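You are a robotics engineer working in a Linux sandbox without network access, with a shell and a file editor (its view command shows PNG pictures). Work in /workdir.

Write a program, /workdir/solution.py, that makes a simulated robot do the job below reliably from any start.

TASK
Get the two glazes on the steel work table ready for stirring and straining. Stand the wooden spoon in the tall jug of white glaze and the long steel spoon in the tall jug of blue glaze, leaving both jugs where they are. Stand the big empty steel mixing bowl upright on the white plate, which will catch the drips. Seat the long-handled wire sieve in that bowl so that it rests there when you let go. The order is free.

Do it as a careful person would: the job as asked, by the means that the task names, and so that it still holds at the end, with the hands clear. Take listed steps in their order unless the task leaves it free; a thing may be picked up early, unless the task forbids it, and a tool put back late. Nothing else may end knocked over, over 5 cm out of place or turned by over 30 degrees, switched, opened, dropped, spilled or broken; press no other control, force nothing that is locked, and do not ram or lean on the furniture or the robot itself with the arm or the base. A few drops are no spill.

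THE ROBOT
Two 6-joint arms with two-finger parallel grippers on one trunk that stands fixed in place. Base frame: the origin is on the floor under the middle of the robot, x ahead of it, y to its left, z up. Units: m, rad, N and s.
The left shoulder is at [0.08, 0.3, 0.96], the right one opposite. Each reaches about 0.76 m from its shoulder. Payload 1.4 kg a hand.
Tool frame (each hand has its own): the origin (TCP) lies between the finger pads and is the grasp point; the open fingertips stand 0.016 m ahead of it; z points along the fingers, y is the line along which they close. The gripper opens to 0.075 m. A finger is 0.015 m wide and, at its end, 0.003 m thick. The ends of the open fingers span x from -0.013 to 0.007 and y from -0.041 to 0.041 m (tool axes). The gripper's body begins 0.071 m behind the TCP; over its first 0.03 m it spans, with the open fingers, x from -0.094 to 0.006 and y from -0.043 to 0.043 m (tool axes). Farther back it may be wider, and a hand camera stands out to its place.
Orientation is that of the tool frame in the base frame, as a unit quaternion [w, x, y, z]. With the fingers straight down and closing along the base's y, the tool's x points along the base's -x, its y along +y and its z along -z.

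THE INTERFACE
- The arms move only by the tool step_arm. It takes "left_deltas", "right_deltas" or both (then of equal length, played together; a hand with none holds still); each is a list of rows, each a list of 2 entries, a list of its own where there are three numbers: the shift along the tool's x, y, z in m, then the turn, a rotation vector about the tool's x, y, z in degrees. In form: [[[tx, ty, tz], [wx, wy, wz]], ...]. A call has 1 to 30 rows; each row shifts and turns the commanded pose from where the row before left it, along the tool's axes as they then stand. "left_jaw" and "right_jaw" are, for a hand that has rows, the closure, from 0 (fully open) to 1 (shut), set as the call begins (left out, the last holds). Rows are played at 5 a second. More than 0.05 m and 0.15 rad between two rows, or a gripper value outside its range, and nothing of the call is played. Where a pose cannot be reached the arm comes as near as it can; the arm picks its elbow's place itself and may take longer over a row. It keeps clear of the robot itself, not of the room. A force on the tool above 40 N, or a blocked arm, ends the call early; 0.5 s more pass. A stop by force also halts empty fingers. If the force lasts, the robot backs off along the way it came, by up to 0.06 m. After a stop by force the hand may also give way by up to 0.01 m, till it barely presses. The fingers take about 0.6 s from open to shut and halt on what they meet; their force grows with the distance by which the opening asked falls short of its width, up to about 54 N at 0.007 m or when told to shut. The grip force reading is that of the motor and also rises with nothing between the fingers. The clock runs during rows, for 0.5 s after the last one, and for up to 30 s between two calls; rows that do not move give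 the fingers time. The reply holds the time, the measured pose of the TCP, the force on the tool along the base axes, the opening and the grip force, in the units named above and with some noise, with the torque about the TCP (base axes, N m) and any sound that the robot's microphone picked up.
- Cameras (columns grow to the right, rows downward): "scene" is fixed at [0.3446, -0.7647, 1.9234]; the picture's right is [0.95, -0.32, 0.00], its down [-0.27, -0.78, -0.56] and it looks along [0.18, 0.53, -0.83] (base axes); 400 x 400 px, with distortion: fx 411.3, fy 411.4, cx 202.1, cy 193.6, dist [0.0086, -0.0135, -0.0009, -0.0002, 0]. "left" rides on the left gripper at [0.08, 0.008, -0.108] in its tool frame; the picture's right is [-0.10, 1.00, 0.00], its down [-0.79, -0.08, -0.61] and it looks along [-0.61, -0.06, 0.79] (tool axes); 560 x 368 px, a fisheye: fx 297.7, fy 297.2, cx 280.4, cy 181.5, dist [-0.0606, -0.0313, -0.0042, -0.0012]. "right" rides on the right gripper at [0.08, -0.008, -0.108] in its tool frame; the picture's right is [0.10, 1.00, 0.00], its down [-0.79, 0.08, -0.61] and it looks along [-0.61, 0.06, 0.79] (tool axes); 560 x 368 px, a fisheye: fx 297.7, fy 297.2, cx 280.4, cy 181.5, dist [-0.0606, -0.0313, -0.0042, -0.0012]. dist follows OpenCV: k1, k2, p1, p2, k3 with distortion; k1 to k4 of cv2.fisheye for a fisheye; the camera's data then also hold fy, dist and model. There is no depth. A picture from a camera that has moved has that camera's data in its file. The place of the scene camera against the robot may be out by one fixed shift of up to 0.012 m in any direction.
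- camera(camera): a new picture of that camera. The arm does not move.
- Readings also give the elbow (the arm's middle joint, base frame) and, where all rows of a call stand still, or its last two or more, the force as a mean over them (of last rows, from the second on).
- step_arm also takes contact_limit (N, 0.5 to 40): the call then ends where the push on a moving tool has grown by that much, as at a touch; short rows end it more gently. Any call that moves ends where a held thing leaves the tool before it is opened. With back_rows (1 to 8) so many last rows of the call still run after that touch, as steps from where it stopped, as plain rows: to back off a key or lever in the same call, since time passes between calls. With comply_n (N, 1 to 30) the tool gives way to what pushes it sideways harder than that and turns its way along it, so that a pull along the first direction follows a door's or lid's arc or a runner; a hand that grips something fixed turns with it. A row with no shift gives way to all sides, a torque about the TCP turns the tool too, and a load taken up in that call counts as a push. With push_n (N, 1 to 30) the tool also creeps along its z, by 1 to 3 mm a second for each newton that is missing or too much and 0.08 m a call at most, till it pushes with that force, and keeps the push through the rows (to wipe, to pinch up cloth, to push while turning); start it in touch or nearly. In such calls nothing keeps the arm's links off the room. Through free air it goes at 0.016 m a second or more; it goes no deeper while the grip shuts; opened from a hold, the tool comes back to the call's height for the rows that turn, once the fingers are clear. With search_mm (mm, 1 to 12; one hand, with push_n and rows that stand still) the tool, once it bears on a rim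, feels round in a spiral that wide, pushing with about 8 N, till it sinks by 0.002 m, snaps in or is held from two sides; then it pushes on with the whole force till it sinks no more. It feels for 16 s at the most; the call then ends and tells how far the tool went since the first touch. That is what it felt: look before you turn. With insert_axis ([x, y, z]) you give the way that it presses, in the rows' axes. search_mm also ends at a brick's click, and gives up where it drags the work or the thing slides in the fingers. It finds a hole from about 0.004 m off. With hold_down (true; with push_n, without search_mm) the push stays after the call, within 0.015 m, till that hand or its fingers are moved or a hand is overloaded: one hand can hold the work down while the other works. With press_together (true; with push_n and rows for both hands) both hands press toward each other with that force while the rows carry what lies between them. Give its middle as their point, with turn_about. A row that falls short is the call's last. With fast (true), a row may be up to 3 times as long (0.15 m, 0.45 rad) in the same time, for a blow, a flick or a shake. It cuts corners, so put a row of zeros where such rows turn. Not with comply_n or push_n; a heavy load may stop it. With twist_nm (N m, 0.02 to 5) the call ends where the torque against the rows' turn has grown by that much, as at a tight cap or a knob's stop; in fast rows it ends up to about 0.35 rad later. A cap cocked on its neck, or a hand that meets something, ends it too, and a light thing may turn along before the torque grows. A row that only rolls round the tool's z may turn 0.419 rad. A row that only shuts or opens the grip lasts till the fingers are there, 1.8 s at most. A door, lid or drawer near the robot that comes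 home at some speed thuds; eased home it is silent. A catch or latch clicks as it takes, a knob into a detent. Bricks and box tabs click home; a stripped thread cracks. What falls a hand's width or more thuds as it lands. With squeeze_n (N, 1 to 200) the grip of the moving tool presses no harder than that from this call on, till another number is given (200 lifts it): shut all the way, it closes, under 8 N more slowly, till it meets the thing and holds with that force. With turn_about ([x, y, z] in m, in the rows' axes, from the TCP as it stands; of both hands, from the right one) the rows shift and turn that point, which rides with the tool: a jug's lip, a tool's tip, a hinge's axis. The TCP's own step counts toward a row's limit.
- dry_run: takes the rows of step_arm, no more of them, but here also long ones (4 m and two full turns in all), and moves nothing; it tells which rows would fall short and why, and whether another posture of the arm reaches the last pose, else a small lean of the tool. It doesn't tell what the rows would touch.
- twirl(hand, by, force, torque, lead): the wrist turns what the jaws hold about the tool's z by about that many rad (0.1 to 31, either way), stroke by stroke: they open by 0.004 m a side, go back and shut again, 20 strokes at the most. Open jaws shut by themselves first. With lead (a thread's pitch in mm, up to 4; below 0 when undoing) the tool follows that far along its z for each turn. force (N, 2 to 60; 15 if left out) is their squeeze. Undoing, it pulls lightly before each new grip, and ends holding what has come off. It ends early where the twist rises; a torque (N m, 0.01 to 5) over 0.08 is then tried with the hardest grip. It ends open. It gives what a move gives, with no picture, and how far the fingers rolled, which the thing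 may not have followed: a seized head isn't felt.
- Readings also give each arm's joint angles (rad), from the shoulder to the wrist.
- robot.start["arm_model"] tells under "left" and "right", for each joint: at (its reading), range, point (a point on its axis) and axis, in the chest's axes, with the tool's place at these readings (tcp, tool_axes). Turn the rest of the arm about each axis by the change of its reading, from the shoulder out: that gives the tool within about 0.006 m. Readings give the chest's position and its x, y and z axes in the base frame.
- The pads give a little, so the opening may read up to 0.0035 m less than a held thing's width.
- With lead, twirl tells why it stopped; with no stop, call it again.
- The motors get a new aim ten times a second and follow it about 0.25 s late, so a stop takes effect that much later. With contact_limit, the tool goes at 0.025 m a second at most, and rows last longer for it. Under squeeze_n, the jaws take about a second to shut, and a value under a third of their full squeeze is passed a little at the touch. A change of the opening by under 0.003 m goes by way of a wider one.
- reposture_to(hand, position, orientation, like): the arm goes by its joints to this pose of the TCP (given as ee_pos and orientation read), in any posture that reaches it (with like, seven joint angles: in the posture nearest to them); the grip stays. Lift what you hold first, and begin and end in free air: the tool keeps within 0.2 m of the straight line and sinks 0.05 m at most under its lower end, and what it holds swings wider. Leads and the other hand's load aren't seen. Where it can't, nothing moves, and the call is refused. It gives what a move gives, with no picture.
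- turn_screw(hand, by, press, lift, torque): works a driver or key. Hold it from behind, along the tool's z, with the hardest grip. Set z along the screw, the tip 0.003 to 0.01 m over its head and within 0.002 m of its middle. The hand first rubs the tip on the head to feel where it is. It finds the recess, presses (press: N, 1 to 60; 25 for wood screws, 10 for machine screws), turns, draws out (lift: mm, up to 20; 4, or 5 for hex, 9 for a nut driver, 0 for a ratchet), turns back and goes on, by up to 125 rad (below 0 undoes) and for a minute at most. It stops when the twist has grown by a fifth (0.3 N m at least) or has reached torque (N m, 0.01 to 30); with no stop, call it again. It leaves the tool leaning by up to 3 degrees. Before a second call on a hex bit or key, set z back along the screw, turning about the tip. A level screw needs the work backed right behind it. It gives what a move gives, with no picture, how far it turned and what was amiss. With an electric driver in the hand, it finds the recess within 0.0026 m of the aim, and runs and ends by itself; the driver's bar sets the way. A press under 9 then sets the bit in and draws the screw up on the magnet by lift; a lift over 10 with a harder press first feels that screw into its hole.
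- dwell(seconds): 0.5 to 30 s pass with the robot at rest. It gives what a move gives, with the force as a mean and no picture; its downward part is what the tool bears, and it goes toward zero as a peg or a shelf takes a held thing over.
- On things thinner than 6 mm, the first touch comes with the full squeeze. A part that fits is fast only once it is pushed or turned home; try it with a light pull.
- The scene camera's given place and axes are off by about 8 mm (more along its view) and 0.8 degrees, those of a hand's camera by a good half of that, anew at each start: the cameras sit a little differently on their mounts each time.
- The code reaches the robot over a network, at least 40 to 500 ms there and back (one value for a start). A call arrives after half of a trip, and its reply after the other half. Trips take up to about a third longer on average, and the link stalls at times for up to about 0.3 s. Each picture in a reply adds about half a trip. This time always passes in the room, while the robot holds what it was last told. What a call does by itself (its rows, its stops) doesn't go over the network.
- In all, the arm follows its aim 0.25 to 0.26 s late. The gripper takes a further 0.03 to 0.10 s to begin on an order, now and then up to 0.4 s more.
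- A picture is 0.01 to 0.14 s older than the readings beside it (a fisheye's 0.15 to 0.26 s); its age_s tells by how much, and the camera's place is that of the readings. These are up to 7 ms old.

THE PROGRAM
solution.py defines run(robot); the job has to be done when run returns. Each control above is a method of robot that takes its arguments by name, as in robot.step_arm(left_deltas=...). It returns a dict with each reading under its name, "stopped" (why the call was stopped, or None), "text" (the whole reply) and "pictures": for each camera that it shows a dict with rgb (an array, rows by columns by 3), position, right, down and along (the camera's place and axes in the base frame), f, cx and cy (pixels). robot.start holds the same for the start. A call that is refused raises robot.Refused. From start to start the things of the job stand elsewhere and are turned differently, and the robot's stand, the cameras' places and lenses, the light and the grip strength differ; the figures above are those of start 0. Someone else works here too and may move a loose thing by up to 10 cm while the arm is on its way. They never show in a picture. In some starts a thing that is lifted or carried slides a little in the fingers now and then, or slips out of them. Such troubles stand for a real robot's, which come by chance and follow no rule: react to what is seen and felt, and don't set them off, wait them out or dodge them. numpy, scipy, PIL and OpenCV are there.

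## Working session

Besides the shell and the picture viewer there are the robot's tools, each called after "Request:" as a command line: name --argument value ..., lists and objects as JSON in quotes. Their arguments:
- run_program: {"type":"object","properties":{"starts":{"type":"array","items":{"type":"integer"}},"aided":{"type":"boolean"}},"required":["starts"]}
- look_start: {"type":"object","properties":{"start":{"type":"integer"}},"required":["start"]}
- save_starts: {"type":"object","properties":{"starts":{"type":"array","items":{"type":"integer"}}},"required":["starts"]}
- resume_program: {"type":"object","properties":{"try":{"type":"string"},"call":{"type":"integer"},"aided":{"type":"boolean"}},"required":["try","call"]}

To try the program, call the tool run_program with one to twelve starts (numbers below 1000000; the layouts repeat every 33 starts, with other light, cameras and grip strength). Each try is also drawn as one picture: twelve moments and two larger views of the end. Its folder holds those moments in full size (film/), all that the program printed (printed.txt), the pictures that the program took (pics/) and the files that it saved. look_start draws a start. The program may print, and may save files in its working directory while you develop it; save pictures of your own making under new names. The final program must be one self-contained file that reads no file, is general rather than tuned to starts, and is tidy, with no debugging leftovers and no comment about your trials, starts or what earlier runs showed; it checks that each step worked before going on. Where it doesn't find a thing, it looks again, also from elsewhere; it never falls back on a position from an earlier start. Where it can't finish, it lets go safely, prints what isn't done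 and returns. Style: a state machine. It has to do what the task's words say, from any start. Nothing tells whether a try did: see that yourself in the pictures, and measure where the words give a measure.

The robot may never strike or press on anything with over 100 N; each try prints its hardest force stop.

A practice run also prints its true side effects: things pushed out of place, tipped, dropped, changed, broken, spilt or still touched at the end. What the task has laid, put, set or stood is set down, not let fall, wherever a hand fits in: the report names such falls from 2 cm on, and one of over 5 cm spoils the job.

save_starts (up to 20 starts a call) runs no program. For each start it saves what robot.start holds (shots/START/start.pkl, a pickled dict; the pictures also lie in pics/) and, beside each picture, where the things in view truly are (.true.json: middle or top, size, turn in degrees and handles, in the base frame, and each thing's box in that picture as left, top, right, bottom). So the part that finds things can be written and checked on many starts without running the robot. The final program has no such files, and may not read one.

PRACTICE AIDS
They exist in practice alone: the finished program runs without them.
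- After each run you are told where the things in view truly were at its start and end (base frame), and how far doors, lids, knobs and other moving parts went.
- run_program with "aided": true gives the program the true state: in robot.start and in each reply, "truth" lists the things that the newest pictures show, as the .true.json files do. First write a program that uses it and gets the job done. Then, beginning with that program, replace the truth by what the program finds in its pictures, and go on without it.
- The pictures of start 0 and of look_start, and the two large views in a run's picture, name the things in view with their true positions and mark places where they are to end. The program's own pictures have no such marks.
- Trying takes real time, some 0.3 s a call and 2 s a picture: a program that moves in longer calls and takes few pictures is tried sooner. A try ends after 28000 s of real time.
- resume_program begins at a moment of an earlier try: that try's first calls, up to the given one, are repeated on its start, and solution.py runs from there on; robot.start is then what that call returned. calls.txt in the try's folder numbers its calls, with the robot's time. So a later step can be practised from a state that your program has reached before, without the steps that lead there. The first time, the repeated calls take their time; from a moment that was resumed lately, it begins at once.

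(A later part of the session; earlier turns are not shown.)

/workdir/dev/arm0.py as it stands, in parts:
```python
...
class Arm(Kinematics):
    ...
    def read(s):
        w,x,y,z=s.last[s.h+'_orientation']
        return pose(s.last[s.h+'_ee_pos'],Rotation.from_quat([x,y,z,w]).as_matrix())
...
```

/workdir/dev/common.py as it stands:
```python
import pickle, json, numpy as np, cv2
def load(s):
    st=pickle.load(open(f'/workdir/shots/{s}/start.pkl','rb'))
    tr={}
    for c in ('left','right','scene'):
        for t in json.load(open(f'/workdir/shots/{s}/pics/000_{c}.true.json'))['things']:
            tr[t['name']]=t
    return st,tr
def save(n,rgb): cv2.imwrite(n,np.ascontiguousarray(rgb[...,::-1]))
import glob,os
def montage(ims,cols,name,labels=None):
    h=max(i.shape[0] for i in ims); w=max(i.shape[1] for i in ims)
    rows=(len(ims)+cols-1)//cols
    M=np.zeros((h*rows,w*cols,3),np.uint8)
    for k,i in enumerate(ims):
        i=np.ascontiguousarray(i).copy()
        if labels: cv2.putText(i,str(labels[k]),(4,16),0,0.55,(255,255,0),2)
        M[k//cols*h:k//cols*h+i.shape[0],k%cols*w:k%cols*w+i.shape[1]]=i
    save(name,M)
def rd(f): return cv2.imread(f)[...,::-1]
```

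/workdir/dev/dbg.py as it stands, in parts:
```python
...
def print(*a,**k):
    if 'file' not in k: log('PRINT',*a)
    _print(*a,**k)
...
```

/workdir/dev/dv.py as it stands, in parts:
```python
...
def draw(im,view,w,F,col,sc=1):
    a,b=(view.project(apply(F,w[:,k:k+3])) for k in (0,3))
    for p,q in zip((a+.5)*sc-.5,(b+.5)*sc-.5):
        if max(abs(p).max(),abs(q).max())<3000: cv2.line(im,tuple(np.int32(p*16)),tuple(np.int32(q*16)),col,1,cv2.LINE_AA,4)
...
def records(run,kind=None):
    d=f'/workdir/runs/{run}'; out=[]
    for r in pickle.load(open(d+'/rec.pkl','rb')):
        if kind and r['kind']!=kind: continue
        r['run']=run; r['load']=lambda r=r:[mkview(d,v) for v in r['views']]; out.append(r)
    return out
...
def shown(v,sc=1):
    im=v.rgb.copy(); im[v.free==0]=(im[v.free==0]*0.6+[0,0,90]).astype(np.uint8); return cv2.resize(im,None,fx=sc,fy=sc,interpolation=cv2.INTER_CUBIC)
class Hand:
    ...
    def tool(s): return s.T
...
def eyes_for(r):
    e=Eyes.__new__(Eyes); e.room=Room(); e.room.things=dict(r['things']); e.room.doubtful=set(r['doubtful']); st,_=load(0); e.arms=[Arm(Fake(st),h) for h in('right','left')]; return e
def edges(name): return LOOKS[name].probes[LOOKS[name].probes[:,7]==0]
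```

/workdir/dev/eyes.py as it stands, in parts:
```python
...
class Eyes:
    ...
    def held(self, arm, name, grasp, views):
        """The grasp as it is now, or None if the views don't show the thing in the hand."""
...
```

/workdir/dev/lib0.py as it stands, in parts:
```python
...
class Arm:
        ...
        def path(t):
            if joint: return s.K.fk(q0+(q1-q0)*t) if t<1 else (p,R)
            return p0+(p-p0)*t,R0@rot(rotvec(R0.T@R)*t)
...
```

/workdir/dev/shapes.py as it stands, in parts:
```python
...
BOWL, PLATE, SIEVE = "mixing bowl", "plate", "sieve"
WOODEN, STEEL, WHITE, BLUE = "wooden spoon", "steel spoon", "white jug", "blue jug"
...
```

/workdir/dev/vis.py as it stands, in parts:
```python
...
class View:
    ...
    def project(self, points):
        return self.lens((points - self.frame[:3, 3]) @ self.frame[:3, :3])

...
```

```bash
cd /workdir/dev; cat plan.py
```

```text
def handle_grasps(places, heights, leans, tilts, backwards):
    """Pinches from above on a handle along x. The hand leans toward +x; its camera looks from +x unless backwards."""
    return moved(places, 0, heights) @ turned(0, tilts) @ turned(1, leans) @ turned(2, 180 * backwards) @ turned(0, 180.0)


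class Handling:
    """The ways to hold a thing and to set it down, each with its cost."""

    def __init__(self, grasps, grasp_costs, goals, goal_costs, opening, lift, drop, target):
        self.grasps, self.grasp_costs, self.goals, self.goal_costs = grasps, grasp_costs, goals, goal_costs
        self.opening, self.lift, self.drop, self.target = opening, lift, drop, target


def bowl_handling(room):
    around, slant, side = grid(np.arange(0, 360, 10.0), np.arange(-15, 61, 7.5), (-90.0, 90.0))
    grasps = (turned(2, around) @ moved(0.1245, 0, 0.125) @ turned(1, 12.0) @ moved(0, 0, -0.017)
              @ turned(2, side) @ turned(1, slant) @ turned(0, 180.0))
    goals = room.things[PLATE] @ moved(0, 0, 0.005) @ turned(2, np.arange(0, 360, 5.0))
    return Handling(grasps, (slant / 60) ** 2, goals, np.zeros(len(goals)), 0.05, 0.07, 0.11, PLATE)


def spoon_grasps(name, places, leans, backwards):
    """The steel handle is flat and sinks to the table at its end, so there both fingertips must be down."""
    place, lean, tilt, backwards = grid(places, leans, (-15, -10, -6, -3, 0, 3, 6, 10, 15.0), backwards)
    most = 15.0 if name == WOODEN else np.interp(place, (0.16, 0.21, 0.23), (15, 4, 2))
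    grasps = handle_grasps(LENGTH[name] / 2 - place, 0.0, lean, tilt, backwards)
    tips = apply(grasps, box_corners((-0.013, 0.007), (-0.02, 0.02), (0.016,)))
    grasps[:, 2, 3] += 0.0015 - tips[..., 2].min(1)
    costs = (lean / 40) ** 2 + 1.5 * (tilt / most) ** 2 + np.maximum(place - LENGTH[name] + 0.055, 0) * 40
    return grasps[abs(tilt) <= most], costs[abs(tilt) <= most]


def spoon_handling(room, name):
    grasps, costs = spoon_grasps(name, np.arange(0.21, LENGTH[name] - 0.035, 0.01), np.arange(-15, 31, 5.0), (0,))
    around, lean, out, above = grid(np.arange(0, 360, 10.0), np.arange(-5, 21, 5.0), (-0.015, 0.0, 0.015), (0.0, 0.014))
    goals = (room.things[TARGET[name]] @ turned(2, around) @ moved(out, 0, 0.009 + above) @ turned(1, 90 + lean)
             @ moved(-LENGTH[name] / 2, 0, -0.008))
    return Handling(grasps, costs, goals, ((lean - 12) / 20) ** 2 + 30 * above, 0.036, 0.06, 0.235, TARGET[name])


def sieve_grasps(places, leans, tilts, backwards):
    place, lean, tilt, backwards = grid(places, leans, tilts, backwards)
    return handle_grasps(place, 0.079 - 0.1 * place, lean + 6, tilt, backwards), lean, tilt


def sieve_handling(room):
    grasps, lean, tilt = sieve_grasps((0.165,), np.arange(20, 51, 5.0), (-4.0, 0.0, 4.0), (0,))
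    goals = room.things[BOWL] @ turned(2, np.arange(0, 360, 10.0)) @ SEAT
    return Handling(grasps, ((lean - 40) / 30) ** 2 + (tilt / 5) ** 2, goals, np.zeros(len(goals)), 0.06, 0.06, 0.13, BOWL)


def handling(room, name):
    return spoon_handling(room, name) if name in LENGTH else {BOWL: bowl_handling, SIEVE: sieve_handling}[name](room)


def turning_handling(arm, room, name, way):
    """Ways to slide a spoon or the sieve round on the table till the arm can take it up as way needs."""
    if name == SIEVE:
        grasps, lean, tilt = sieve_grasps((0.18, 0.2), np.arange(-30, 41, 10.0), np.arange(-20, 21, 5.0), (0, 1))
        costs, shifts = (lean / 60) ** 2 + (tilt / 20) ** 2, (0.0,)
    else:
        grasps, costs = spoon_grasps(name, np.arange(0.11, 0.22, 0.025), np.arange(-30, 31, 10.0), (0, 1))
        shifts = np.arange(-0.12, 0.13, 0.04)
    now, balls = room.things[name], SHAPES[name].balls
    x, y, yaw = grid(shifts, shifts, np.arange(-105, 106, 15.0))
    part = np.linspace(0, 1, 9)[:, None]
    sweep = moved(part * x, part * y, 0) @ now @ turned(2, part * yaw)
    points = apply(sweep, balls[:, :3])
    gaps = room.clearance(points, balls[:, 3], skip=(name,)).min(-1)
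    front = points[..., balls[:, 2] < 0.02, 0].min(-1)
    free = (gaps[1:].min(0) >= np.minimum(gaps[0], 0.012)) & (front[-1] >= np.minimum(front[0], room.front()))
    goals = sweep[-1, free]
    effort = crowding(gaps[-1, free] / 2) + (4 * np.hypot(x, y) + abs(yaw) / 300)[free]
    ahead = way.grasp_costs + [best_placing(arm, room, name, way, grasp)[0] for grasp in way.grasps]
    few = np.argsort(ahead)[:30]
    poses = goals[:, None] @ way.grasps[few]
    best = np.argsort(effort + (ahead[few] + cramp(arm.solve(poses)[1] - 0.1)).min(1))[:60]
    again = ahead[few] + picking_costs(arm, room, name, way, poses[best].reshape(-1, 4, 4), 0.1).reshape(-1, len(few))
    return Handling(grasps, costs, goals[best], effort[best] + again.min(1), way.opening, 0.06, 0.06, None)


def cramp(leeway):
    return np.where(leeway > 0.045, (np.maximum(0.25 - leeway, 0) / 0.17) ** 2, np.inf)


def crowding(gap):
    return np.where(gap > 0.002, (np.maximum(0.025 - gap, 0) / 0.012) ** 2, np.inf)


def onward(arm, way, grasps):
    """For each grasp, the least that setting the thing down can cost."""
    return (way.goal_costs + cramp(arm.solve(way.goals @ grasps[:, None])[1])).min(1, initial=np.inf)


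def held_balls(name, grasp):
    balls = SHAPES[name].balls
    return np.column_stack([apply(np.linalg.inv(grasp), balls[:, :3]), balls[:, 3]])


def arc(arm, q, height):
    return np.linspace(q, arm.raised(q, height), int(height / 0.025) + 2)


def best_placing(arm, room, name, way, grasp, like=None):
    """The cheapest way to set the thing down from this grasp: (cost, posture, goal). like: a posture to keep to."""
    postures, leeway = arm.solve(way.goals @ grasp)
    costs, load = way.goal_costs + cramp(leeway), held_balls(name, grasp)
    if like is not None:
        costs += 4 * ((postures - like) ** 2).sum(1)

    def tightness(q):
        points, radii = arm.balls(q, way.opening, load)
        gaps = room.clearance(points, radii, skip=(name,), hollow=(way.target,))
        if name not in LENGTH:
            mine = slice(-4 - len(load), -4)
            gaps[:, mine] = room.clearance(points[:, mine], radii[mine], skip=(name, way.target, PLATE))
        return crowding(gaps.min(1))

    few, best = np.argsort(costs)[:120], (np.inf, None, None)
    least = costs[few] + tightness(postures[few])
    for bound, i in sorted(zip(least, few))[:20]:
        if bound >= best[0]:
            break
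        cost = costs[i] + tightness(arc(arm, postures[i], way.drop)).max()
        if cost < best[0]:
            best = (cost, postures[i], way.goals[i])
    return best


def picking_costs(arm, room, name, way, poses, spare=0.0):
    """What it costs the open hand to come down to each of these poses."""
    postures, leeway = arm.solve(poses)
    costs = cramp(leeway - spare)
    usable = np.isfinite(costs)
    points, radii = arm.balls(np.linspace(postures[usable], arm.raised(postures[usable], way.lift), 3), way.opening)
    gaps = room.clearance(points, radii, skip=(name,)).min((0, 2))
    above = (points[0, :, :, 2] - radii - TABLE)[:, radii >= 0.005].min(1)
    costs[usable] += crowding(np.minimum(gaps, above + 0.01))
    return costs


def best_grasp(arm, room, name, way):
    """The cheapest grasp from which the thing can also be set down: (cost, grasp)."""
    own = SHAPES[name].distance(apply(way.grasps, HAND_BODY[:, :3]).reshape(-1, 3), True)
    costs = way.grasp_costs + crowding((own.reshape(-1, len(HAND_BODY)) - HAND_BODY[:, 3]).min(1) + 0.005)
    costs += picking_costs(arm, room, name, way, room.things[name] @ way.grasps)
    grasps, costs = way.grasps[np.isfinite(costs)], costs[np.isfinite(costs)]
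    least, best = costs + onward(arm, way, grasps), (np.inf, None)
    for i in np.argsort(least)[:60]:
        if least[i] >= best[0] - 0.1:
            break
        cost = costs[i] + best_placing(arm, room, name, way, grasps[i])[0]
        if cost < best[0]:
            best = (cost, grasps[i])
    return best


def route(arm, room, goal, skip=(), level=None):
    """Postures from the present one to the goal, round what is in the way. level: a tool direction to keep upright."""
    t = np.linspace(0, 1, 25)[:, None]
    line = arm.posture() * (1 - t) + goal * t
    bumps = np.hstack([np.sin(np.pi * t) ** 0.7, np.sin(2 * np.pi * t)])

    def paths(rows):
        return line + bumps @ rows.reshape(-1, 2, 6)

    def gaps(q):
        points, radii = arm.balls(q, arm.jaw)
        return np.minimum(room.clearance(points, radii, skip), points[..., 2] - radii - TABLE).min(-1)

    def score(rows):
        q = paths(rows)
        cost = (np.maximum(0.04 - gaps(q), 0) ** 2).sum(1) * 3000 + (np.maximum(0.07 - arm.leeway(q), 0) ** 2).sum(1) * 3000
        if level is not None:
            cost += 10 * np.maximum(0.9 - (arm.tool_at(q)[..., :3, :3] @ level)[..., 2], 0).mean(1)
        return -cost - 8 * (np.diff(q, axis=1) ** 2 * [3, 3, 2, 1, 1, 0.5]).sum((1, 2))

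    def safe(q, margin):
        first, last = gaps(q[[0, -1]])
        least = np.minimum(margin, np.minimum(first + 0.1 * t, last + 0.1 * (1 - t))[:, 0] - 0.008)
        return (gaps(q) >= least).all() and arm.leeway(q[1:]).min() > min(0.02, arm.leeway(q[0]))

    if safe(line, 0.04):
        return line[1:]
    for lift, rounds in ((0.3, 8), (0.7, 16)):
        best = paths(maximise(score, -lift * np.eye(12)[1], [0.2, 0.25, 0.25, 0.3, 0.2, 0.2] + [0.15] * 6, rounds, 72))[0]
        if safe(best, 0.015):
            return best[1:]
    raise Setback("no free way for the arm")
```

```bash
cd /workdir/dev; cat job.py; cat dbg.py dv.py l2.sh
```

```text
class State(enum.Enum):
    SURVEY = enum.auto()
    CHOOSE = enum.auto()
    LOCATE = enum.auto()
    APPROACH = enum.auto()
    GRASP = enum.auto()
    TURN = enum.auto()
    CARRY = enum.auto()
    ALIGN = enum.auto()
    PLACE = enum.auto()
    VERIFY = enum.auto()
    RECOVER = enum.auto()
    FINISH = enum.auto()
    END = enum.auto()


NARROW = 0.004
HELD = {BOWL: (0.003, 0.025), WOODEN: (0.006, 0.02), STEEL: (0.0007, 0.02), SIEVE: (0.014, 0.033)}
SWEEP = {"right": (-55, -30, -5, 20, 45), "left": (50, 25, 0, -28)}
MOST_TRIES = 8


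class Job:
    """The state machine. Each state is a method that returns the next state or raises Setback."""

    def __init__(self, robot):
        self.arms, self.room = [Arm(robot, "right"), Arm(robot, "left")], Room()
        self.eyes = Eyes(robot, self.arms, self.room)
        self.done, self.tries, self.trusted = set(), collections.Counter(), set()
        self.arm, self.name, self.way, self.grasp, self.placing = self.arms[0], None, None, None, None
        self.trail = []

    def run(self):
        state = State.SURVEY
        while state is not State.END:
            try:
                state = getattr(self, "on_" + state.name.lower())()
            except Setback as why:
                print(f"{state.name}: {why}")
                state = State.END if state is State.FINISH else State.CHOOSE if state is State.RECOVER else State.RECOVER
        for name, target in TARGET.items():
            if name not in self.done:
                print(f"Not done: the {name} is not seen {'on' if target == PLATE else 'in'} the {target}.")

    def on_survey(self):
        for arm in self.arms:
            up = arm.solve(shifted(arm.home, UP * max(0.0, 1.0 - arm.home[2, 3])))[0]
            self.move(arm, [up, arm.raised(up, 0.1), self.parked(arm)], opening=NARROW)
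        views = []
        for arm in self.arms:
            own = self.sweep(arm, SWEEP[arm.hand])
            arm.calibrate(own)
            views += own
        missing = [name for name in SURE if not self.eyes.search(name, views)]
        views.append(self.eyes.look())
        self.eyes.align_scene(views[-1])
        for name in missing:
            self.eyes.search(name, views)
        self.eyes.search_bottles(views)
        return State.CHOOSE

    def on_choose(self):
        left = [name for name in TARGET if name not in self.done and self.tries[name] < MOST_TRIES
                and (name != SIEVE or BOWL in self.done)]
        if not left:
            return State.FINISH
        self.name = min(left, key=lambda name: self.tries[name] // (MOST_TRIES // 2))
        self.tries[self.name] += 1
        return State.LOCATE

    def on_locate(self):
        for name in (BLUE, WHITE, TARGET[self.name], self.name):
            if name not in self.room.things or name in self.room.doubtful:
                self.find(name)
        return State.CHOOSE if self.name in self.done else State.APPROACH

    def on_approach(self):
        room, name = self.room, self.name
        self.arm, self.way, self.grasp = self.plan()
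        arm = self.arm
        hover = arm.raised(self.picking(), self.way.lift)
        self.go(arm, hover, self.way.opening)
        arm.settle(hover)
        frame = self.eyes.recheck(name, [self.eyes.look(arm), self.eyes.look()])
        if frame is not None:
            room.place(name, frame)
        elif name not in self.trusted:
            raise Setback(f"the {name} is not where it was")
        self.trusted.discard(name)
        return State.GRASP

    def on_grasp(self):
        arm, name, q = self.arm, self.name, self.picking()
        arm.settle(arm.raised(q, self.way.lift))
        self.move(arm, [arm.trimmed(arm.raised(q, 0.02))], 0.015)
        arm.follow([arm.trimmed(arm.raised(q, -0.012 * (name in LENGTH)))], 0.006)
        if self.way.target is None and name == SIEVE:
            arm.grip(0.034)
            return State.TURN
        arm.grip(0.0)
        if not HELD[name][0] < arm.reading("opening") < HELD[name][1]:
            raise Setback(f"the fingers have not shut on the {name}")
        return State.CARRY if self.way.target else State.TURN

    def on_turn(self):
        arm, name, room = self.arm, self.name, self.room
        goal = best_placing(arm, room, name, self.way, self.grasp)[2]
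        if goal is None:
            raise Setback(f"no room to turn the {name}")
        height = 0.004 if name == SIEVE else 0.018
        path = arm.solve(blend(room.things[name], goal, np.linspace(0, 1, 7)) @ self.grasp)[0]
        stop = arm.follow([*arm.raised(path, height), path[-1]], 0.012)
        room.place(name, arm.tool() @ np.linalg.inv(self.grasp) if stop else goal)
        room.doubtful.add(name)
        self.let_go(0.08)
        return State.CHOOSE

    def on_carry(self):
        arm, name = self.arm, self.name
        self.trail = [self.picking()]
        self.carry([arm.raised(arm.aimed(), self.way.lift + 0.04)], 0.012)
        self.placing = None
        self.bring_over()
        return State.ALIGN

    def on_align(self):
        arm, name, target = self.arm, self.name, TARGET[self.name]
        for _ in range(3):
            views = [self.eyes.look(arm), self.eyes.look()]
            grasp = self.eyes.held(arm, name, self.grasp, views)
            if grasp is None:
                raise Setback(f"the {name} is not seen in the hand")
            self.grasp = grasp
            load = apply(arm.tool(), held_balls(name, grasp)[:, :3])
            if self.eyes.recheck(target, [view.without([load]) for view in views]) is None:
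                self.room.doubtful.add(target)
                raise Setback(f"the {target} is not where it was")
            if self.bring_over() < 0.1:
                break
        return State.PLACE

    def on_place(self):
        arm, name, q = self.arm, self.name, self.placing
        arm.settle(arm.raised(q, self.way.drop), 0.004)
        self.carry([arm.trimmed(arm.raised(q, 0.035))], 0.02)
        self.room.place(name, arm.tool_at(q) @ np.linalg.inv(self.grasp))
        arm.follow([arm.trimmed(q)], 0.006) or arm.follow([arm.raised(q, -0.008)], 0.006)
        self.let_go(0.14 if name in LENGTH else 0.08)
        return State.VERIFY

    def on_verify(self):
        self.room.doubtful.add(self.name)
        if self.eyes.in_place(self.name, self.look_at(TARGET[self.name], (-12, 12))):
            self.done.add(self.name)
        return State.CHOOSE

    def on_recover(self):
        arm = self.arm
        if self.trail and arm.reading("opening") > HELD[self.name][0]:
            nearest = np.linalg.norm(np.array(self.trail[1:]) - arm.posture(), axis=1).argmin()
            arm.follow(self.trail[nearest + 1:0:-1], 0.025) or arm.follow(self.trail[:1], 0.01)
        if self.name in self.room.things:
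            self.room.doubtful.add(self.name)
        self.let_go(max(TABLE + 0.25 - arm.tool()[2, 3], 0.01) / 2)
        return State.CHOOSE

    def on_finish(self):
        for arm in self.arms:
            self.go(arm, self.parked(arm))
        return State.END

    def plan(self):
        """The arm, the handling and the grasp for the present thing; it is turned first where that is easier."""
        room, name = self.room, self.name
        for arm in self.by_nearness(name):
            way = handling(room, name)
            cost, grasp = best_grasp(arm, room, name, way)
            if cost > 2.5 and name != BOWL and room.things[name][2, 2] > 0.98:
                turning = turning_handling(arm, room, name, way)
                turning_cost, turning_grasp = best_grasp(arm, room, name, turning)
                if turning_cost + self.tries[name] < cost:
                    way, grasp = turning, turning_grasp
            if grasp is not None:
                return arm, way, grasp
        raise Setback(f"no way to take hold of the {name}")

    def picking(self):
        return self.arm.solve(self.room.things[self.name] @ self.grasp)[0]

    def bring_over(self):
        """Carries the thing to above its target. Returns by how much the plan for setting it down has changed."""
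        arm, name, before = self.arm, self.name, self.placing
        self.placing = best_placing(arm, self.room, name, handling(self.room, name), self.grasp, before)[1]
        if self.placing is None:
            raise Setback(f"no way to set the {name} down as it is held")
        change = np.inf if before is None else abs(self.placing - before).max()
        if change >= 0.1:
            arm.load = held_balls(name, self.grasp)
            arm.load[:, 3] += 0.12 * np.linalg.norm(arm.load[:, :3], axis=1)
            level = None if name in LENGTH else self.grasp[2, :3]
            self.carry(route(arm, self.room, arm.raised(self.placing, self.way.drop + 0.03), (name,), level), 0.03)
        return change

    def carry(self, postures, step):
        self.trail += list(postures)
        self.move(self.arm, postures, step)
        if self.arm.reading("opening") < HELD[self.name][0]:
            raise Setback(f"the {self.name} has slipped out")

    def let_go(self, rise):
        arm = self.arm
        arm.load, self.trail = np.zeros((0, 4)), []
        arm.grip(self.way.opening if self.way else NARROW)
        arm.follow([arm.raised(arm.posture(), rise)], 0.015)

    def find(self, name):
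        """Looks for the thing where it was last, then round that place, then over the whole table."""
        room = self.room
        last = room.things.get(name)
        rounds = [] if last is None else [((-12, 12), 0.16), ((-35, -18, 0, 18, 35), 0.35)]
        for offsets, within in rounds + [(None, np.inf)]:
            views = self.look_at(name, offsets)
            if self.eyes.search(name, views, within):
                if last is not None and abs(room.things[name] - last)[:2, 3].max() < 0.012:
                    self.trusted.add(name)
                return
            if name in TARGET and TARGET[name] in room.things and self.eyes.in_place(name, views):
                self.done.add(name)
                return
        room.things.pop(name, None)
        self.tries[self.name] += 2
        raise Setback(f"the {name} is nowhere to be seen")

    def look_at(self, name, offsets):
        """Views of a thing's place from these azimuths beside it; without offsets, of the whole table."""
        if offsets is None:
            views = [view for arm in self.arms for view in self.sweep(arm, np.add(SWEEP[arm.hand], 8))]
        else:
            arm = self.by_nearness(name)[0]
            views = self.sweep(arm, np.degrees(bearing(self.room.things[name][:3, 3] - arm.base)) + offsets)
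        return views + [self.eyes.look()]

    def sweep(self, arm, azimuths):
        """Views from above with the camera on either side of the hand. The arm ends parked."""
        poses = [arm.aim(azimuth, 0.41, 1.28, 62, -18, -110) for azimuth in azimuths]
        poses.append(arm.aim(azimuths[-1], 0.3, 1.25, 50, 0, 0))
        poses += [arm.aim(azimuth, 0.41, 1.28, 62, 18, 110) for azimuth in azimuths[::-1]]
        views = []
        for frame in poses:
            self.go(arm, arm.inverse(frame)[0], NARROW)
            views.append(self.eyes.look(arm))
        self.go(arm, self.parked(arm))
        return views

    def by_nearness(self, name):
        return sorted(self.arms, key=lambda arm: np.linalg.norm(self.room.things[name][:3, 3] - arm.base))

    def parked(self, arm):
        return arm.inverse(arm.aim(45 * np.sign(arm.base[1]), 0.26, 1.2, 50, 0, 0))[0]

    def go(self, arm, posture, opening=None):
        """Takes an empty hand to the posture, with the other arm out of the way."""
        for other in self.arms:
            if other is not arm and abs(other.aimed() - self.parked(other)).max() > 0.05:
                self.move(other, route(other, self.room, self.parked(other)))
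        self.arm = arm
        self.move(arm, route(arm, self.room, posture), opening=opening)

    def move(self, arm, postures, step=0.04, **options):
        stop = arm.follow(postures, step, **options)
        if stop:
            raise Setback(stop)


def run(robot):
    Job(robot).run()


# ---------------- development wrapper
import pickle, time
NAMES={'steel mixing bowl':(BOWL,0),'white plate':(PLATE,0),'sieve':(SIEVE,-0.061),'wooden spoon':(WOODEN,0),'serving spoon':(STEEL,0),'white glaze jug':(WHITE,0.0185),'blue glaze jug':(BLUE,0.0185)}
np.set_printoptions(precision=3,suppress=True,linewidth=200)
G=dict(n=0,truth={},t=0,last=None,rec=[],views={},fit=None)
def log(*a):
    with open('log.txt','a') as f: print(*a,file=f)
class Proxy:
    def __init__(s,r): s.r=r; s.start=r.start; s.Refused=r.Refused; s.note(r.start)
    def note(s,r):
        G['t']=r.get('time_s',G['t']); t=r.get('truth') or []
        if isinstance(t,dict): t=t.get('things',t)
        for a in t:
            if a['name'] in NAMES:
                n=NAMES[a['name']][0]; o=G['truth'].get(n); a=dict(a,n=G['n'])
                if o and n!=G.get('busy') and (np.linalg.norm(np.subtract(a['centre'],o['centre']))>0.004 or abs(a['yaw']-o['yaw'])>4): log('    !!MOVED',n,o['centre'],o['yaw'],o['tilt'],'->',a['centre'],a['yaw'],a['tilt'],'calls',o['n'],G['n'])
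                G['truth'][n]=a
    def __getattr__(s,k):
        def f(**kw):
            r=getattr(s.r,k)(**kw); G['n']+=1; s.note(r)
            snd=[(a,b) for a,b in r.items() if 'sound' in a or 'heard' in a]
            if r.get('stopped') or snd: log('    STOP',G['n'],str(r.get('stopped'))[:70],snd or '')
            return r
        return f
def err(name,F):
    t=G['truth'].get(name)
    if F is None: return 'None'
    o='at %s yaw %.0f tilt %.0f'%(F[:3,3],np.degrees(bearing(F[:3,0])),np.degrees(np.arccos(np.clip(F[2,2],-1,1))))
    if not t: return o
    off={v[0]:v[1] for v in NAMES.values()}[name]
    c=apply(F,np.array([[-off,0,t['size'][2]/2]]))[0]
    o+=' ERR %s'%((c-t['centre'])*1000).round()
    if 'handles' in t:
        h={WOODEN:(-0.059,0,0.006),STEEL:(-0.037,0,0.010),SIEVE:(0.169,0,0.061)}[name]
        o+=' h %s'%((apply(F,np.array([h]))[0]-t['handles'][0])*1000).round()
    return o+' true yaw %.0f tilt %.0f age %d'%(t['yaw'],t['tilt'],G['n']-t['n'])
def wrap(cls,name,after,before=None):
    f=getattr(cls,name)
    def g(s,*a,**k):
        b=before and before(s,*a,**k); r=f(s,*a,**k); after(s,r,b,*a,**k); return r
    setattr(cls,name,g)
def _look(s,r,b,arm=None): r.index=G['n']; r.camera=arm.hand if arm else 'scene'
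wrap(Eyes,'look',_look)
def _fit(s,r,b,*a,**k): G['fit']=r
wrap(Looks,'best_fit',_fit)
def _ev(s,r,b,*a): G['ev']=r
wrap(Looks,'evidence',_ev)
def keep(kind):
    def before(s,*a,**k):
        views=[x for x in a if isinstance(x,list)][0]; vs=[]
        for v in views:
            d={k:x for k,x in v.__dict__.items() if k not in('rgb','fields','free')}; d['free']=cv2.imencode('.png',v.free)[1]; vs.append(d)
        args=[(x.hand,x.tool(),x.reading('opening')) if isinstance(x,Arm) else x for x in a if not isinstance(x,list)]
        G['rec'].append(dict(kind=kind,n=G['n'],views=vs,args=args,things=dict(s.room.things),doubtful=set(s.room.doubtful),truth=dict(G['truth'])))
        return time.process_time()
    return before
def dt(b): return '%.1fs'%(time.process_time()-b)
wrap(Eyes,'search',lambda s,r,b,name,*a:log('  search',name,r,'%.2f'%G['fit'][1],err(name,s.room.things[name] if r else G['fit'][0]),dt(b)),keep('search'))
wrap(Eyes,'search_bottles',lambda s,r,b,*a:log('  bottles',*[f[:2,3] for f in s.room.bottles]),keep('bottles'))
wrap(Eyes,'recheck',lambda s,r,b,name,*a:log('  recheck',name,G['ev'].sum(-1)[:,0].round(),'%.2f'%(G['ev'][0].sum()/(G['ev'][1].sum()+1e-6)),err(name,r)),keep('recheck'))
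def _held(s,r,b,arm,name,grasp,views):
    d=np.linalg.inv(grasp)@np.linalg.inv(G['fit'][0])@arm.tool(); d=np.linalg.inv(d)
    log('  held',name,'%.2f'%G['fit'][1],'shift',(d[:3,3]*1000).round(),'turn',np.degrees(rotvec(d[:3,:3])).round(),'open',arm.reading('opening'),err(name,G['fit'][0]),dt(b))
wrap(Eyes,'held',_held,keep('held'))
wrap(Eyes,'standing',lambda s,r,b,name,*a:log('  standing',name,r,'%.2f'%G['fit'][1],err(name,G['fit'][0])),keep('standing'))
wrap(Eyes,'seated',lambda s,r,b,*a:log('  seated',r,'%.2f'%G['fit'][1],err(SIEVE,G['fit'][0])),keep('seated'))
wrap(Eyes,'align_scene',lambda s,r,b,v:log('  scene',((v.frame-b)[:3,3]*1000).round(),np.degrees(rotvec(b[:3,:3].T@v.frame[:3,:3])).round(1)),lambda s,v:v.frame)
wrap(Arm,'calibrate',lambda s,r,b,v:log('  calibrated',s.hand,np.degrees(s.turn_error).round(1)))
wrap(Arm,'grip',lambda s,r,b,o:log('  grip',o,'->',s.reading('opening'),'call',G['n']))
wrap(Job,'plan',lambda s,r,b:log('  plan',r[0].hand,'TURN' if r[1].target is None else 'direct',r[2][:3,3],r[2][:3,2].round(2),np.degrees(r[0].solve(s.room.things[s.name]@r[2])[0]).round(),dt(b)),lambda s:time.process_time())
wrap(Job,'bring_over',lambda s,r,b:log('  over change %.2f'%r,np.degrees(s.placing).round(),dt(b)),lambda s:time.process_time())
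def _state(k):
    def before(s):
        G['busy']=s.name if k in('carry','align','place','turn','verify') else None
        if k!='choose': log(k.upper(),s.name,'call',G['n'],'t',G['t'])
    wrap(Job,'on_'+k,lambda *a:None,before)
for _k in State:
    if _k is not State.END: _state(_k.name.lower())
_print=print
def print(*a,**k):
    if 'file' not in k: log('PRINT',*a)
    _print(*a,**k)
def run(robot):
    job=Job(Proxy(robot))
    try: job.run()
    finally:
        pickle.dump(G['rec'],open('rec.pkl','wb')); log('END',G['n'],G['t'],dict(job.tries),'cpu %.0f'%time.process_time())
from common import *
import time
for f in ('core','shapes','vis','outl','eyes','arm','plan','job','aid'): exec(compile(open(f'/workdir/dev/{f}.py').read(),f+'.py','exec'))
np.set_printoptions(precision=2,suppress=True,linewidth=200)
class Fake:
    def __init__(s,st): s.start=st
def pics(run,cam):
    d=glob.glob(f'/workdir/runs/{run}')[0]; out=[]
    for f in sorted(glob.glob(d+f'/pics/*_{cam}.png')):
        p=json.load(open(f[:-4]+'.json')); p['rgb']=np.ascontiguousarray(rd(f)); p['file']=f; out.append(p)
    return out
def draw(im,view,w,F,col,sc=1):
    a,b=(view.project(apply(F,w[:,k:k+3])) for k in (0,3))
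    for p,q in zip((a+.5)*sc-.5,(b+.5)*sc-.5):
        if max(abs(p).max(),abs(q).max())<3000: cv2.line(im,tuple(np.int32(p*16)),tuple(np.int32(q*16)),col,1,cv2.LINE_AA,4)
SURV=(0,1,7,11,27,32,3,5,13,14,19,22,29,36)
def survey(s):
    st,tr=load(s); A={h:Arm(Fake(st),h) for h in ('right','left')}; V={}
    cf=f'/tmp/cal{s}.pkl'; C=pickle.load(open(cf,'rb')) if os.path.exists(cf) else {}
    run=[r for r in (f'008_start{s}',f'012_start{s}') if os.path.exists('/workdir/runs/'+r)][0]
    for h,a in A.items():
        a.reply={h+'_opening':0.004}
        if h in C: a.turn_error,a.mount=C[h]
        V[h]=[a.view(p) for p in pics(run,h)[1:]]
        if h not in C: a.calibrate(V[h]); C[h]=(a.turn_error,a.mount)
    pickle.dump(C,open(cf,'wb')); V['scene']=View(pics(run,'scene')[-1])
    return st,tr,A,V
def records(run,kind=None):
    d=f'/workdir/runs/{run}'; out=[]
    for r in pickle.load(open(d+'/rec.pkl','rb')):
        if kind and r['kind']!=kind: continue
        r['run']=run; r['load']=lambda r=r:[mkview(d,v) for v in r['views']]; out.append(r)
    return out
def mkview(d,v):
    w=View.__new__(View); w.__dict__.update(v); w.free=cv2.imdecode(v['free'],0); w.fields={}
    w.rgb=np.ascontiguousarray(rd(f"{d}/pics/{v['index']:03d}_{v['camera']}.png")); return w
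def shown(v,sc=1):
    im=v.rgb.copy(); im[v.free==0]=(im[v.free==0]*0.6+[0,0,90]).astype(np.uint8); return cv2.resize(im,None,fx=sc,fy=sc,interpolation=cv2.INTER_CUBIC)
class Hand:
    def __init__(s,a): s.hand,s.T,s.o=a
    def tool(s): return s.T
    def reading(s,k): return s.o
def eyes_for(r):
    e=Eyes.__new__(Eyes); e.room=Room(); e.room.things=dict(r['things']); e.room.doubtful=set(r['doubtful']); st,_=load(0); e.arms=[Arm(Fake(st),h) for h in('right','left')]; return e
def edges(name): return LOOKS[name].probes[LOOKS[name].probes[:,7]==0]
#!/bin/bash
sed -E 's/ +/ /g; s/ true yaw/ T/; s/mixing //g; s/ spoon//g; s/ age 0//; s/ t [0-9.]+$//; s/([0-9])\.([] ])/\1\2/g; s/\[ /[/g; s/ [0-9.]+s$//' "$@" | grep -v -E "^(LOCATE|GRASP|CARRY|ALIGN|PLACE|VERIFY|RECOVER)" | cut -c1-170
```

```bash
cd /workdir/dev; cat common.py; python3 - <<'E'
import pickle
for r in pickle.load(open('../runs/013_start2/rec.pkl','rb'))[9:16]:
    print(r['kind'],r['n'],[(v['index'],v['camera']) for v in r['views']])
E
ls ../runs/013_start2/pics | grep png | tr '\n' ' '; head -c 1500 ../runs/013_start2/calls.txt; ./l2.sh ../runs/013_start5/log.txt | head -90
```

```text
import pickle, json, numpy as np, cv2
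def load(s):
    st=pickle.load(open(f'/workdir/shots/{s}/start.pkl','rb'))
    tr={}
    for c in ('left','right','scene'):
        for t in json.load(open(f'/workdir/shots/{s}/pics/000_{c}.true.json'))['things']:
            tr[t['name']]=t
    return st,tr
def save(n,rgb): cv2.imwrite(n,np.ascontiguousarray(rgb[...,::-1]))
import glob,os
def montage(ims,cols,name,labels=None):
    h=max(i.shape[0] for i in ims); w=max(i.shape[1] for i in ims)
    rows=(len(ims)+cols-1)//cols
    M=np.zeros((h*rows,w*cols,3),np.uint8)
    for k,i in enumerate(ims):
        i=np.ascontiguousarray(i).copy()
        if labels: cv2.putText(i,str(labels[k]),(4,16),0,0.55,(255,255,0),2)
        M[k//cols*h:k//cols*h+i.shape[0],k%cols*w:k%cols*w+i.shape[1]]=i
    save(name,M)
def rd(f): return cv2.imread(f)[...,::-1]
held 58 [(57, 'right'), (58, 'scene')]
recheck 58 [(57, 'right'), (58, 'scene')]
search 74 [(64, 'right'), (66, 'right'), (68, 'right'), (70, 'right'), (72, 'right'), (74, 'scene')]
recheck 78 [(77, 'right'), (78, 'scene')]
held 88 [(87, 'right'), (88, 'scene')]
recheck 88 [(87, 'right'), (88, 'scene')]
held 91 [(90, 'right'), (91, 'scene')]
000_left.png 000_right.png 000_scene.png 005_right.png 008_right.png 010_right.png 012_right.png 015_right.png 017_right.png 020_right.png 022_right.png 024_right.png 027_right.png 029_right.png 034_left.png 036_left.png 038_left.png 041_left.png 043_left.png 046_left.png 048_left.png 050_left.png 053_left.png 055_scene.png 059_right.png 060_scene.png 070_right.png 071_scene.png 079_right.png 081_right.png 083_right.png 086_right.png 088_right.png 090_scene.png 093_right.png 094_scene.png 104_right.png 105_scene.png 107_right.png 108_scene.png 110_right.png 111_scene.png 122_left.png 124_left.png 126_left.png 128_left.png 131_left.png 133_scene.png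 136_right.png 137_scene.png 147_right.png 149_right.png 151_right.png 154_right.png 156_right.png 158_scene.png 161_right.png 162_scene.png 173_right.png 174_scene.png 182_right.png 184_right.png 186_right.png 188_right.png 190_right.png 192_scene.png 197_right.png 198_scene.png 209_right.png 210_scene.png 218_right.png 221_right.png 223_right.png 225_right.png 227_right.png 229_scene.png 233_right.png 234_scene.png 243_right.png 245_right.png 248_right.png 250_right.png 252_right.png 254_scene.png 259_right.png 260_scene.png 270_right.png 271_scene.png 273_right.png 274_scene.png 282_right.png 284_right.png 286_right.png 289_right.png 291_right.png 293_scene.png 298_left.png 299_scene.png 306_left.png 307_scene.png 309_left.png 310_scene.png 318_left.png 320_left.png 322_left.png 324_left.png 327_left.png 329_scene.png 1 3.8 s step_arm
2 7.5 s step_arm
3 11.7 s step_arm
4 11.8 s camera
5 13.8 s step_arm
6 13.8 s camera
7 15.8 s step_arm
8 15.9 s camera
9 17.9 s step_arm
10 18.0 s camera
11 20.0 s step_arm
12 20.0 s camera
13 24.2 s step_arm
14 24.3 s camera
15 28.5 s step_arm
16 28.6 s camera
17 30.6 s step_arm
18 30.6 s camera
19 32.6 s step_arm
20 32.7 s camera
21 34.7 s step_arm
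22 34.9 s camera
23 36.9 s step_arm
24 37.0 s camera
25 41.4 s step_arm
26 46.4 s step_arm
27 46.5 s camera
28 48.5 s step_arm
29 48.5 s camera
30 50.5 s step_arm
31 50.6 s camera
32 52.8 s step_arm
33 52.9 s camera
34 57.1 s step_arm
35 57.1 s camera
36 61.4 s step_arm
37 61.5 s camera
38 63.7 s step_arm
39 63.7 s camera
40 65.7 s step_arm
41 65.8 s camera
42 67.8 s step_arm
43 67.9 s camera
44 72.1 s step_arm
45 100.5 s camera
46 108.5 s step_arm
47 109.6 s step_arm
48 109.7 s camera
49 109.8 s camera
50 111.1 s step_arm
51 112.3 s step_arm
52 114.1 s step_arm
53 115.8 s step_arm
54 117.8 s step_arm
55 120.8 s step_arm
56 126.7 s step_arm
57 126.7 s camera
58 126.8 s camera
59 133.9 s step_arm
60 137.0 s step_arm
61 138.8 s step_arm
62 140.8 s step_arm
63 144.3 s step_arm
64 144.3 s camera
65 146.3 s step_arm
66 146.4 s camera
67 150.8 s step_arm
68 150.9 s camera
69 155.1 s step_arm
70 155.2 s camera
71 157.2 s step_arm
72 157.2 s camera
73 161.2 s step_arm
74 161.3 s camera
75 167.2 s step_arm
76 168.3 s step_arm
77 168.4 s camera
78 168.5 s camera
79 169.9 s step_arm
80 171.0 s step_arm
81 172.2 s step_arm
8SURVEY None call 0
 calibrated right [1.5 -0.6 -2.8 -2.3]
 calibrated left [0.8 -2.9 0.5 -3.9]
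 search bowl True 0.64 at [0.691 -0.451 0.9 ] yaw 1 tilt 0 ERR [-9 -1 1] T 90 tilt 0
 search blue jug True 0.54 at [0.555 -0.069 0.9 ] yaw 15 tilt 0 ERR [-5 -5 0] T 16 tilt 0
 search plate True 0.90 at [0.558 0.154 0.9 ] yaw 0 tilt 0 ERR [-7 -6 0] T 90 tilt 0 age 5
 search sieve True 0.62 at [0.629 0.504 0.9 ] yaw 177 tilt 0 ERR [-4 1 1] h [-4 2 0] T 178 tilt 0
 search white jug True 0.28 at [0.532 -0.224 0.9 ] yaw -75 tilt 0 ERR [-5 -5 -0] T -75 tilt 0
 search wooden True 0.70 at [0.501 -0.43 0.9 ] yaw 90 tilt 0 ERR [-9 0 0] h [-9 0 0] T 90 tilt 0
 search steel True 0.87 at [0.563 -0.451 0.9 ] yaw 89 tilt 0 ERR [-7 -1 -1] h [-8 -1 0] T 90 tilt 0
 scene [0 -3 0] [-0 0 0.1]
 bottles [0.522 -0.646] [0.535 -0.698] [0.524 -0.75 ]
APPROACH bowl call 45
 plan right direct [-0.093 0.078 0.108] [0.61 0.53 -0.6 ] [-18 36 49 59 46 -56]
 recheck bowl [115 116] 0.99 at [0.691 -0.45 0.9 ] yaw 1 tilt 0 ERR [-9 -0 1] T 90 tilt 0
 grip 0.0 -> 0.0067 call 52
 over change inf [46 40 44 45 25 -31]
 held bowl 0.27 shift [25 -4 -9] turn [-9 -37 -11] open 0.0061 at [0.534 0.204 1.048] yaw 51 tilt 39 ERR [8 37 43] T 122 tilt 7
 recheck plate [12 14] 0.83 at [0.559 0.154 0.9 ] yaw 0 tilt 0 ERR [-6 -6 0] T 90 tilt 0
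PRINT ALIGN: no way to set the bowl down as it is held
 !!MOVED bowl [0.523, 0.128, 1.054] 122.0 7 -> [0.649, -0.435, 1.02] 86.0 6 calls 56 57
 !!MOVED bowl [0.649, -0.435, 1.02] 86.0 6 -> [0.69, -0.445, 0.966] 89.0 4 calls 57 58
 !!MOVED bowl [0.69, -0.445, 0.966] 89.0 4 -> [0.686, -0.442, 0.962] 89.0 0 calls 58 59
 grip 0.05 -> 0.0502 call 59
 search bowl True 0.89 at [0.678 -0.443 0.9 ] yaw -1 tilt 0 ERR [-8 -1 1] T 89 tilt 0
APPROACH bowl call 72
 plan right direct [-0.105 0.06 0.108] [0.51 0.62 -0.6 ] [-20 37 46 70 51 -69]
 recheck bowl [113 114] 0.98 at [0.677 -0.444 0.9 ] yaw -1 tilt 0 ERR [-9 -2 1] T 89 tilt 0
 !!MOVED bowl [0.686, -0.442, 0.962] 89.0 0 -> [0.679, -0.439, 0.967] 88.0 6 calls 80 81
 grip 0.0 -> 0.0146 call 81
 over change inf [42 39 44 51 35 -41]
 held bowl 0.31 shift [-13 -2 11] turn [15 -5 3] open 0.0146 at [0.542 0.132 1.038] yaw 20 tilt 16 ERR [-4 -11 -3] T 123 tilt 13
 recheck plate [10 11] 0.96 at [0.556 0.157 0.9 ] yaw 0 tilt 0 ERR [-9 -3 0] T 90 tilt 0
PRINT ALIGN: no way to set the bowl down as it is held
 !!MOVED bowl [0.535, 0.129, 1.101] 123.0 13 -> [0.651, -0.436, 1.07] 86.0 13 calls 85 86
 !!MOVED bowl [0.651, -0.436, 1.07] 86.0 13 -> [0.669, -0.441, 0.966] 87.0 5 calls 87 88
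 !!MOVED bowl [0.669, -0.441, 0.966] 87.0 5 -> [0.671, -0.446, 0.962] 88.0 0 calls 88 89
 grip 0.05 -> 0.0506 call 89
 search bowl True 0.89 at [0.663 -0.447 0.9 ] yaw 0 tilt 0 ERR [-8 -1 1] T 88 tilt 0
APPROACH bowl call 102
 plan right direct [-0.093 0.078 0.108] [0.61 0.53 -0.6 ] [-18 28 61 54 45 -56]
 recheck bowl [111 117] 0.95 at [0.663 -0.446 0.9 ] yaw -0 tilt 0 ERR [-8 -0 1] T 88 tilt 0
 grip 0.0 -> 0.0072 call 114
 over change inf [46 40 44 45 25 -31]
 held bowl 0.26 shift [-28 -6 24] turn [14 -14 12] open 0.0064 at [0.545 0.168 1.035] yaw 17 tilt 25 ERR [10 13 38] T 121 tilt 7
 recheck plate [13 14] 0.94 at [0.559 0.154 0.9 ] yaw 0 tilt 0 ERR [-6 -6 0] T 90 tilt 0
PRINT ALIGN: no way to set the bowl down as it is held
 !!MOVED bowl [0.527, 0.13, 1.054] 121.0 7 -> [0.617, -0.429, 1.027] 84.0 5 calls 118 119
 !!MOVED bowl [0.617, -0.429, 1.027] 84.0 5 -> [0.626, -0.428, 1.027] 85.0 5 calls 119 120
 !!MOVED bowl [0.626, -0.428, 1.027] 85.0 5 -> [0.664, -0.44, 0.966] 86.0 4 calls 120 121
 !!MOVED bowl [0.664, -0.44, 0.966] 86.0 4 -> [0.661, -0.436, 0.962] 88.0 0 calls 121 122
 grip 0.05 -> 0.0502 call 122
 search bowl True 0.91 at [0.653 -0.437 0.9 ] yaw -0 tilt 0 ERR [-8 -1 1] T 88 tilt 0
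APPROACH bowl call 135
 plan right direct [-0.105 0.06 0.108] [0.51 0.62 -0.6 ] [-21 30 56 68 52 -71]
 recheck bowl [112 115] 0.97 at [0.653 -0.437 0.9 ] yaw -0 tilt 0 ERR [-8 -1 1] T 88 tilt 0
 !!MOVED bowl [0.661, -0.436, 0.962] 88.0 0 -> [0.654, -0.435, 0.967] 86.0 7 calls 141 142
 grip 0.0 -> 0.0141 call 142
 over change inf [42 39 44 51 35 -41]
 held bowl 0.35 shift [-22 -8 26] turn [23 -3 9] open 0.0141 at [0.54 0.13 1.036] yaw 10 tilt 16 ERR [-4 -12 -3] T 121 tilt 13
 recheck plate [10 11] 0.94 at [0.558 0.155 0.9 ] yaw 0 tilt 0 ERR [-7 -5 0] T 90 tilt 0
PRINT ALIGN: no way to set the bowl down as it is held
 !!MOVED bowl [0.533, 0.128, 1.099] 121.0 13 -> [0.627, -0.432, 1.062] 84.0 13 calls 146 147
 !!MOVED bowl [0.627, -0.432, 1.062] 84.0 13 -> [0.643, -0.437, 0.967] 86.0 6 calls 148 149
 !!MOVED bowl [0.643, -0.437, 0.967] 86.0 6 -> [0.647, -0.443, 0.962] 84.0 0 calls 149 150
 grip 0.05 -> 0.0501 call 150
APPROACH wooden call 151
 plan right direct [-0.091 0 0.021] [-0.09 -0.17 -0.98] [-32 46 40 82 4 62]
 recheck wooden [30 39] 0.77 at [0.51 -0.429 0.9 ] yaw 91 tilt 0 ERR [0 1 0] h [1 1 0] T 90 tilt 0
 grip 0.0 -> 0.0114 call 159
 over change inf [13 -12 125 -39 -6 -2]
 held wooden 0.43 shift [1 2 -7] turn [0 -1 0] open 0.0114 at [0.387 -0.255 1.3 ] yaw 10 tilt 133 ERR [1 5 -7] h [3 3 -6] T 7 tilt 135
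 recheck white jug [21 53] 0.39 at [0.532 -0.223 0.9 ] yaw -75 tilt 0 ERR [-6 -4 -0] T -75 tilt 0
 over change 0.06 [12 -11 123 -36 -5 -2]
 grip 0.036 -> 0.0363 call 170
 standing wooden True 0.72 at [0.502 -0.239 1.039] yaw -1 tilt 68 ERR [-7 -2 5] h [-8 -3 3] T 0 tilt 118
APPROACH steel call 183
PRINT APPROACH: no way to take hold of the steel
 grip 0.036 -> 0.0355 call 184
 search steel True 0.80 at [0.558 -0.451 0.9 ] yaw 90 tilt 0 ERR [-6 -1 -1] h [-6 -1 -1] T 89 tilt 14
APPROACH steel call 197
PRINT APPROACH: no way to take hold of the steel
 grip 0.036 -> 0.0362 call 198
 search steel True 0.79 at [0.558 -0.451 0.9 ] yaw 90 tilt 0 ERR [-6 -1 -1] h [-6 -1 -1] T 89 tilt 14
APPROACH steel call 211
PRINT APPROACH: no way to take hold of the steel
 grip 0.036 -> 0.0365 call 212
 search steel True 0.78 at [0.557 -0.451 0.9 ] yaw 90 tilt 0 ERR [-7 -1 -1] h [-6 -1 -1] T 89 tilt 14
APPROACH steel call 225
PRINT APPROACH: no way to take hold of the steel
```

```bash
cd /workdir/dev; python3 - <<'E'
s=open('dv.py').read()
s=s.replace('''    w.rgb=np.ascontiguousarray(rd(f"{d}/pics/{v['index']:03d}_{v['camera']}.png")); return w''','''    cams=[int(l.split()[0]) for l in open(d+'/calls.txt') if l.split()[-1]=='camera']
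    files=[f for f in sorted(glob.glob(d+'/pics/*.png'),key=lambda f:int(os.path.basename(f).split('_')[0])) if not os.path.basename(f).startswith('000')]
    w.file=files[cams.index(v['index'])]; assert v['camera'] in w.file
    w.rgb=np.ascontiguousarray(rd(w.file)); return w''')
open('dv.py','w').write(s)
E
cat > h1.py <<'E'
from dv import *
import sys
name={'b':BOWL,'w':WOODEN,'s':STEEL,'v':SIEVE}[sys.argv[1]]
ims=[];lab=[]
rs=[r for run in sys.argv[2].split(',') for r in records(run,'held') if r['args'][1]==name]
sel=[int(x) for x in sys.argv[3].split(',')]
print(len(rs))
for i in sel:
    r=rs[i]; vs=r['load'](); hand=Hand(r['args'][0]); g=r['args'][2]; e=eyes_for(r)
    F0=hand.tool()@np.linalg.inv(g); g1=e.held(hand,name,g,vs)
    for v in vs:
        sc=1 if v.fisheye else 2
        im=shown(v,sc); draw(im,v,edges(name),F0,(255,0,0),sc)
        if g1 is not None: draw(im,v,edges(name),hand.tool()@np.linalg.inv(g1),(0,255,0),sc)
        if not v.fisheye:
            c=np.int32(v.project(F0[None,:3,3])[0]*sc); c=np.clip(c,184,800-184); im=im[c[1]-184:c[1]+184,c[0]-184:c[0]+184]
        ims.append(im); lab.append(f"{r['run']} {r['n']}")
montage(ims,2,'m.png',lab)
E
OMP_NUM_THREADS=1 python3 h1.py b 013_start2,013_start27,013_start5 0,1,2,3
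```

```text
13
```

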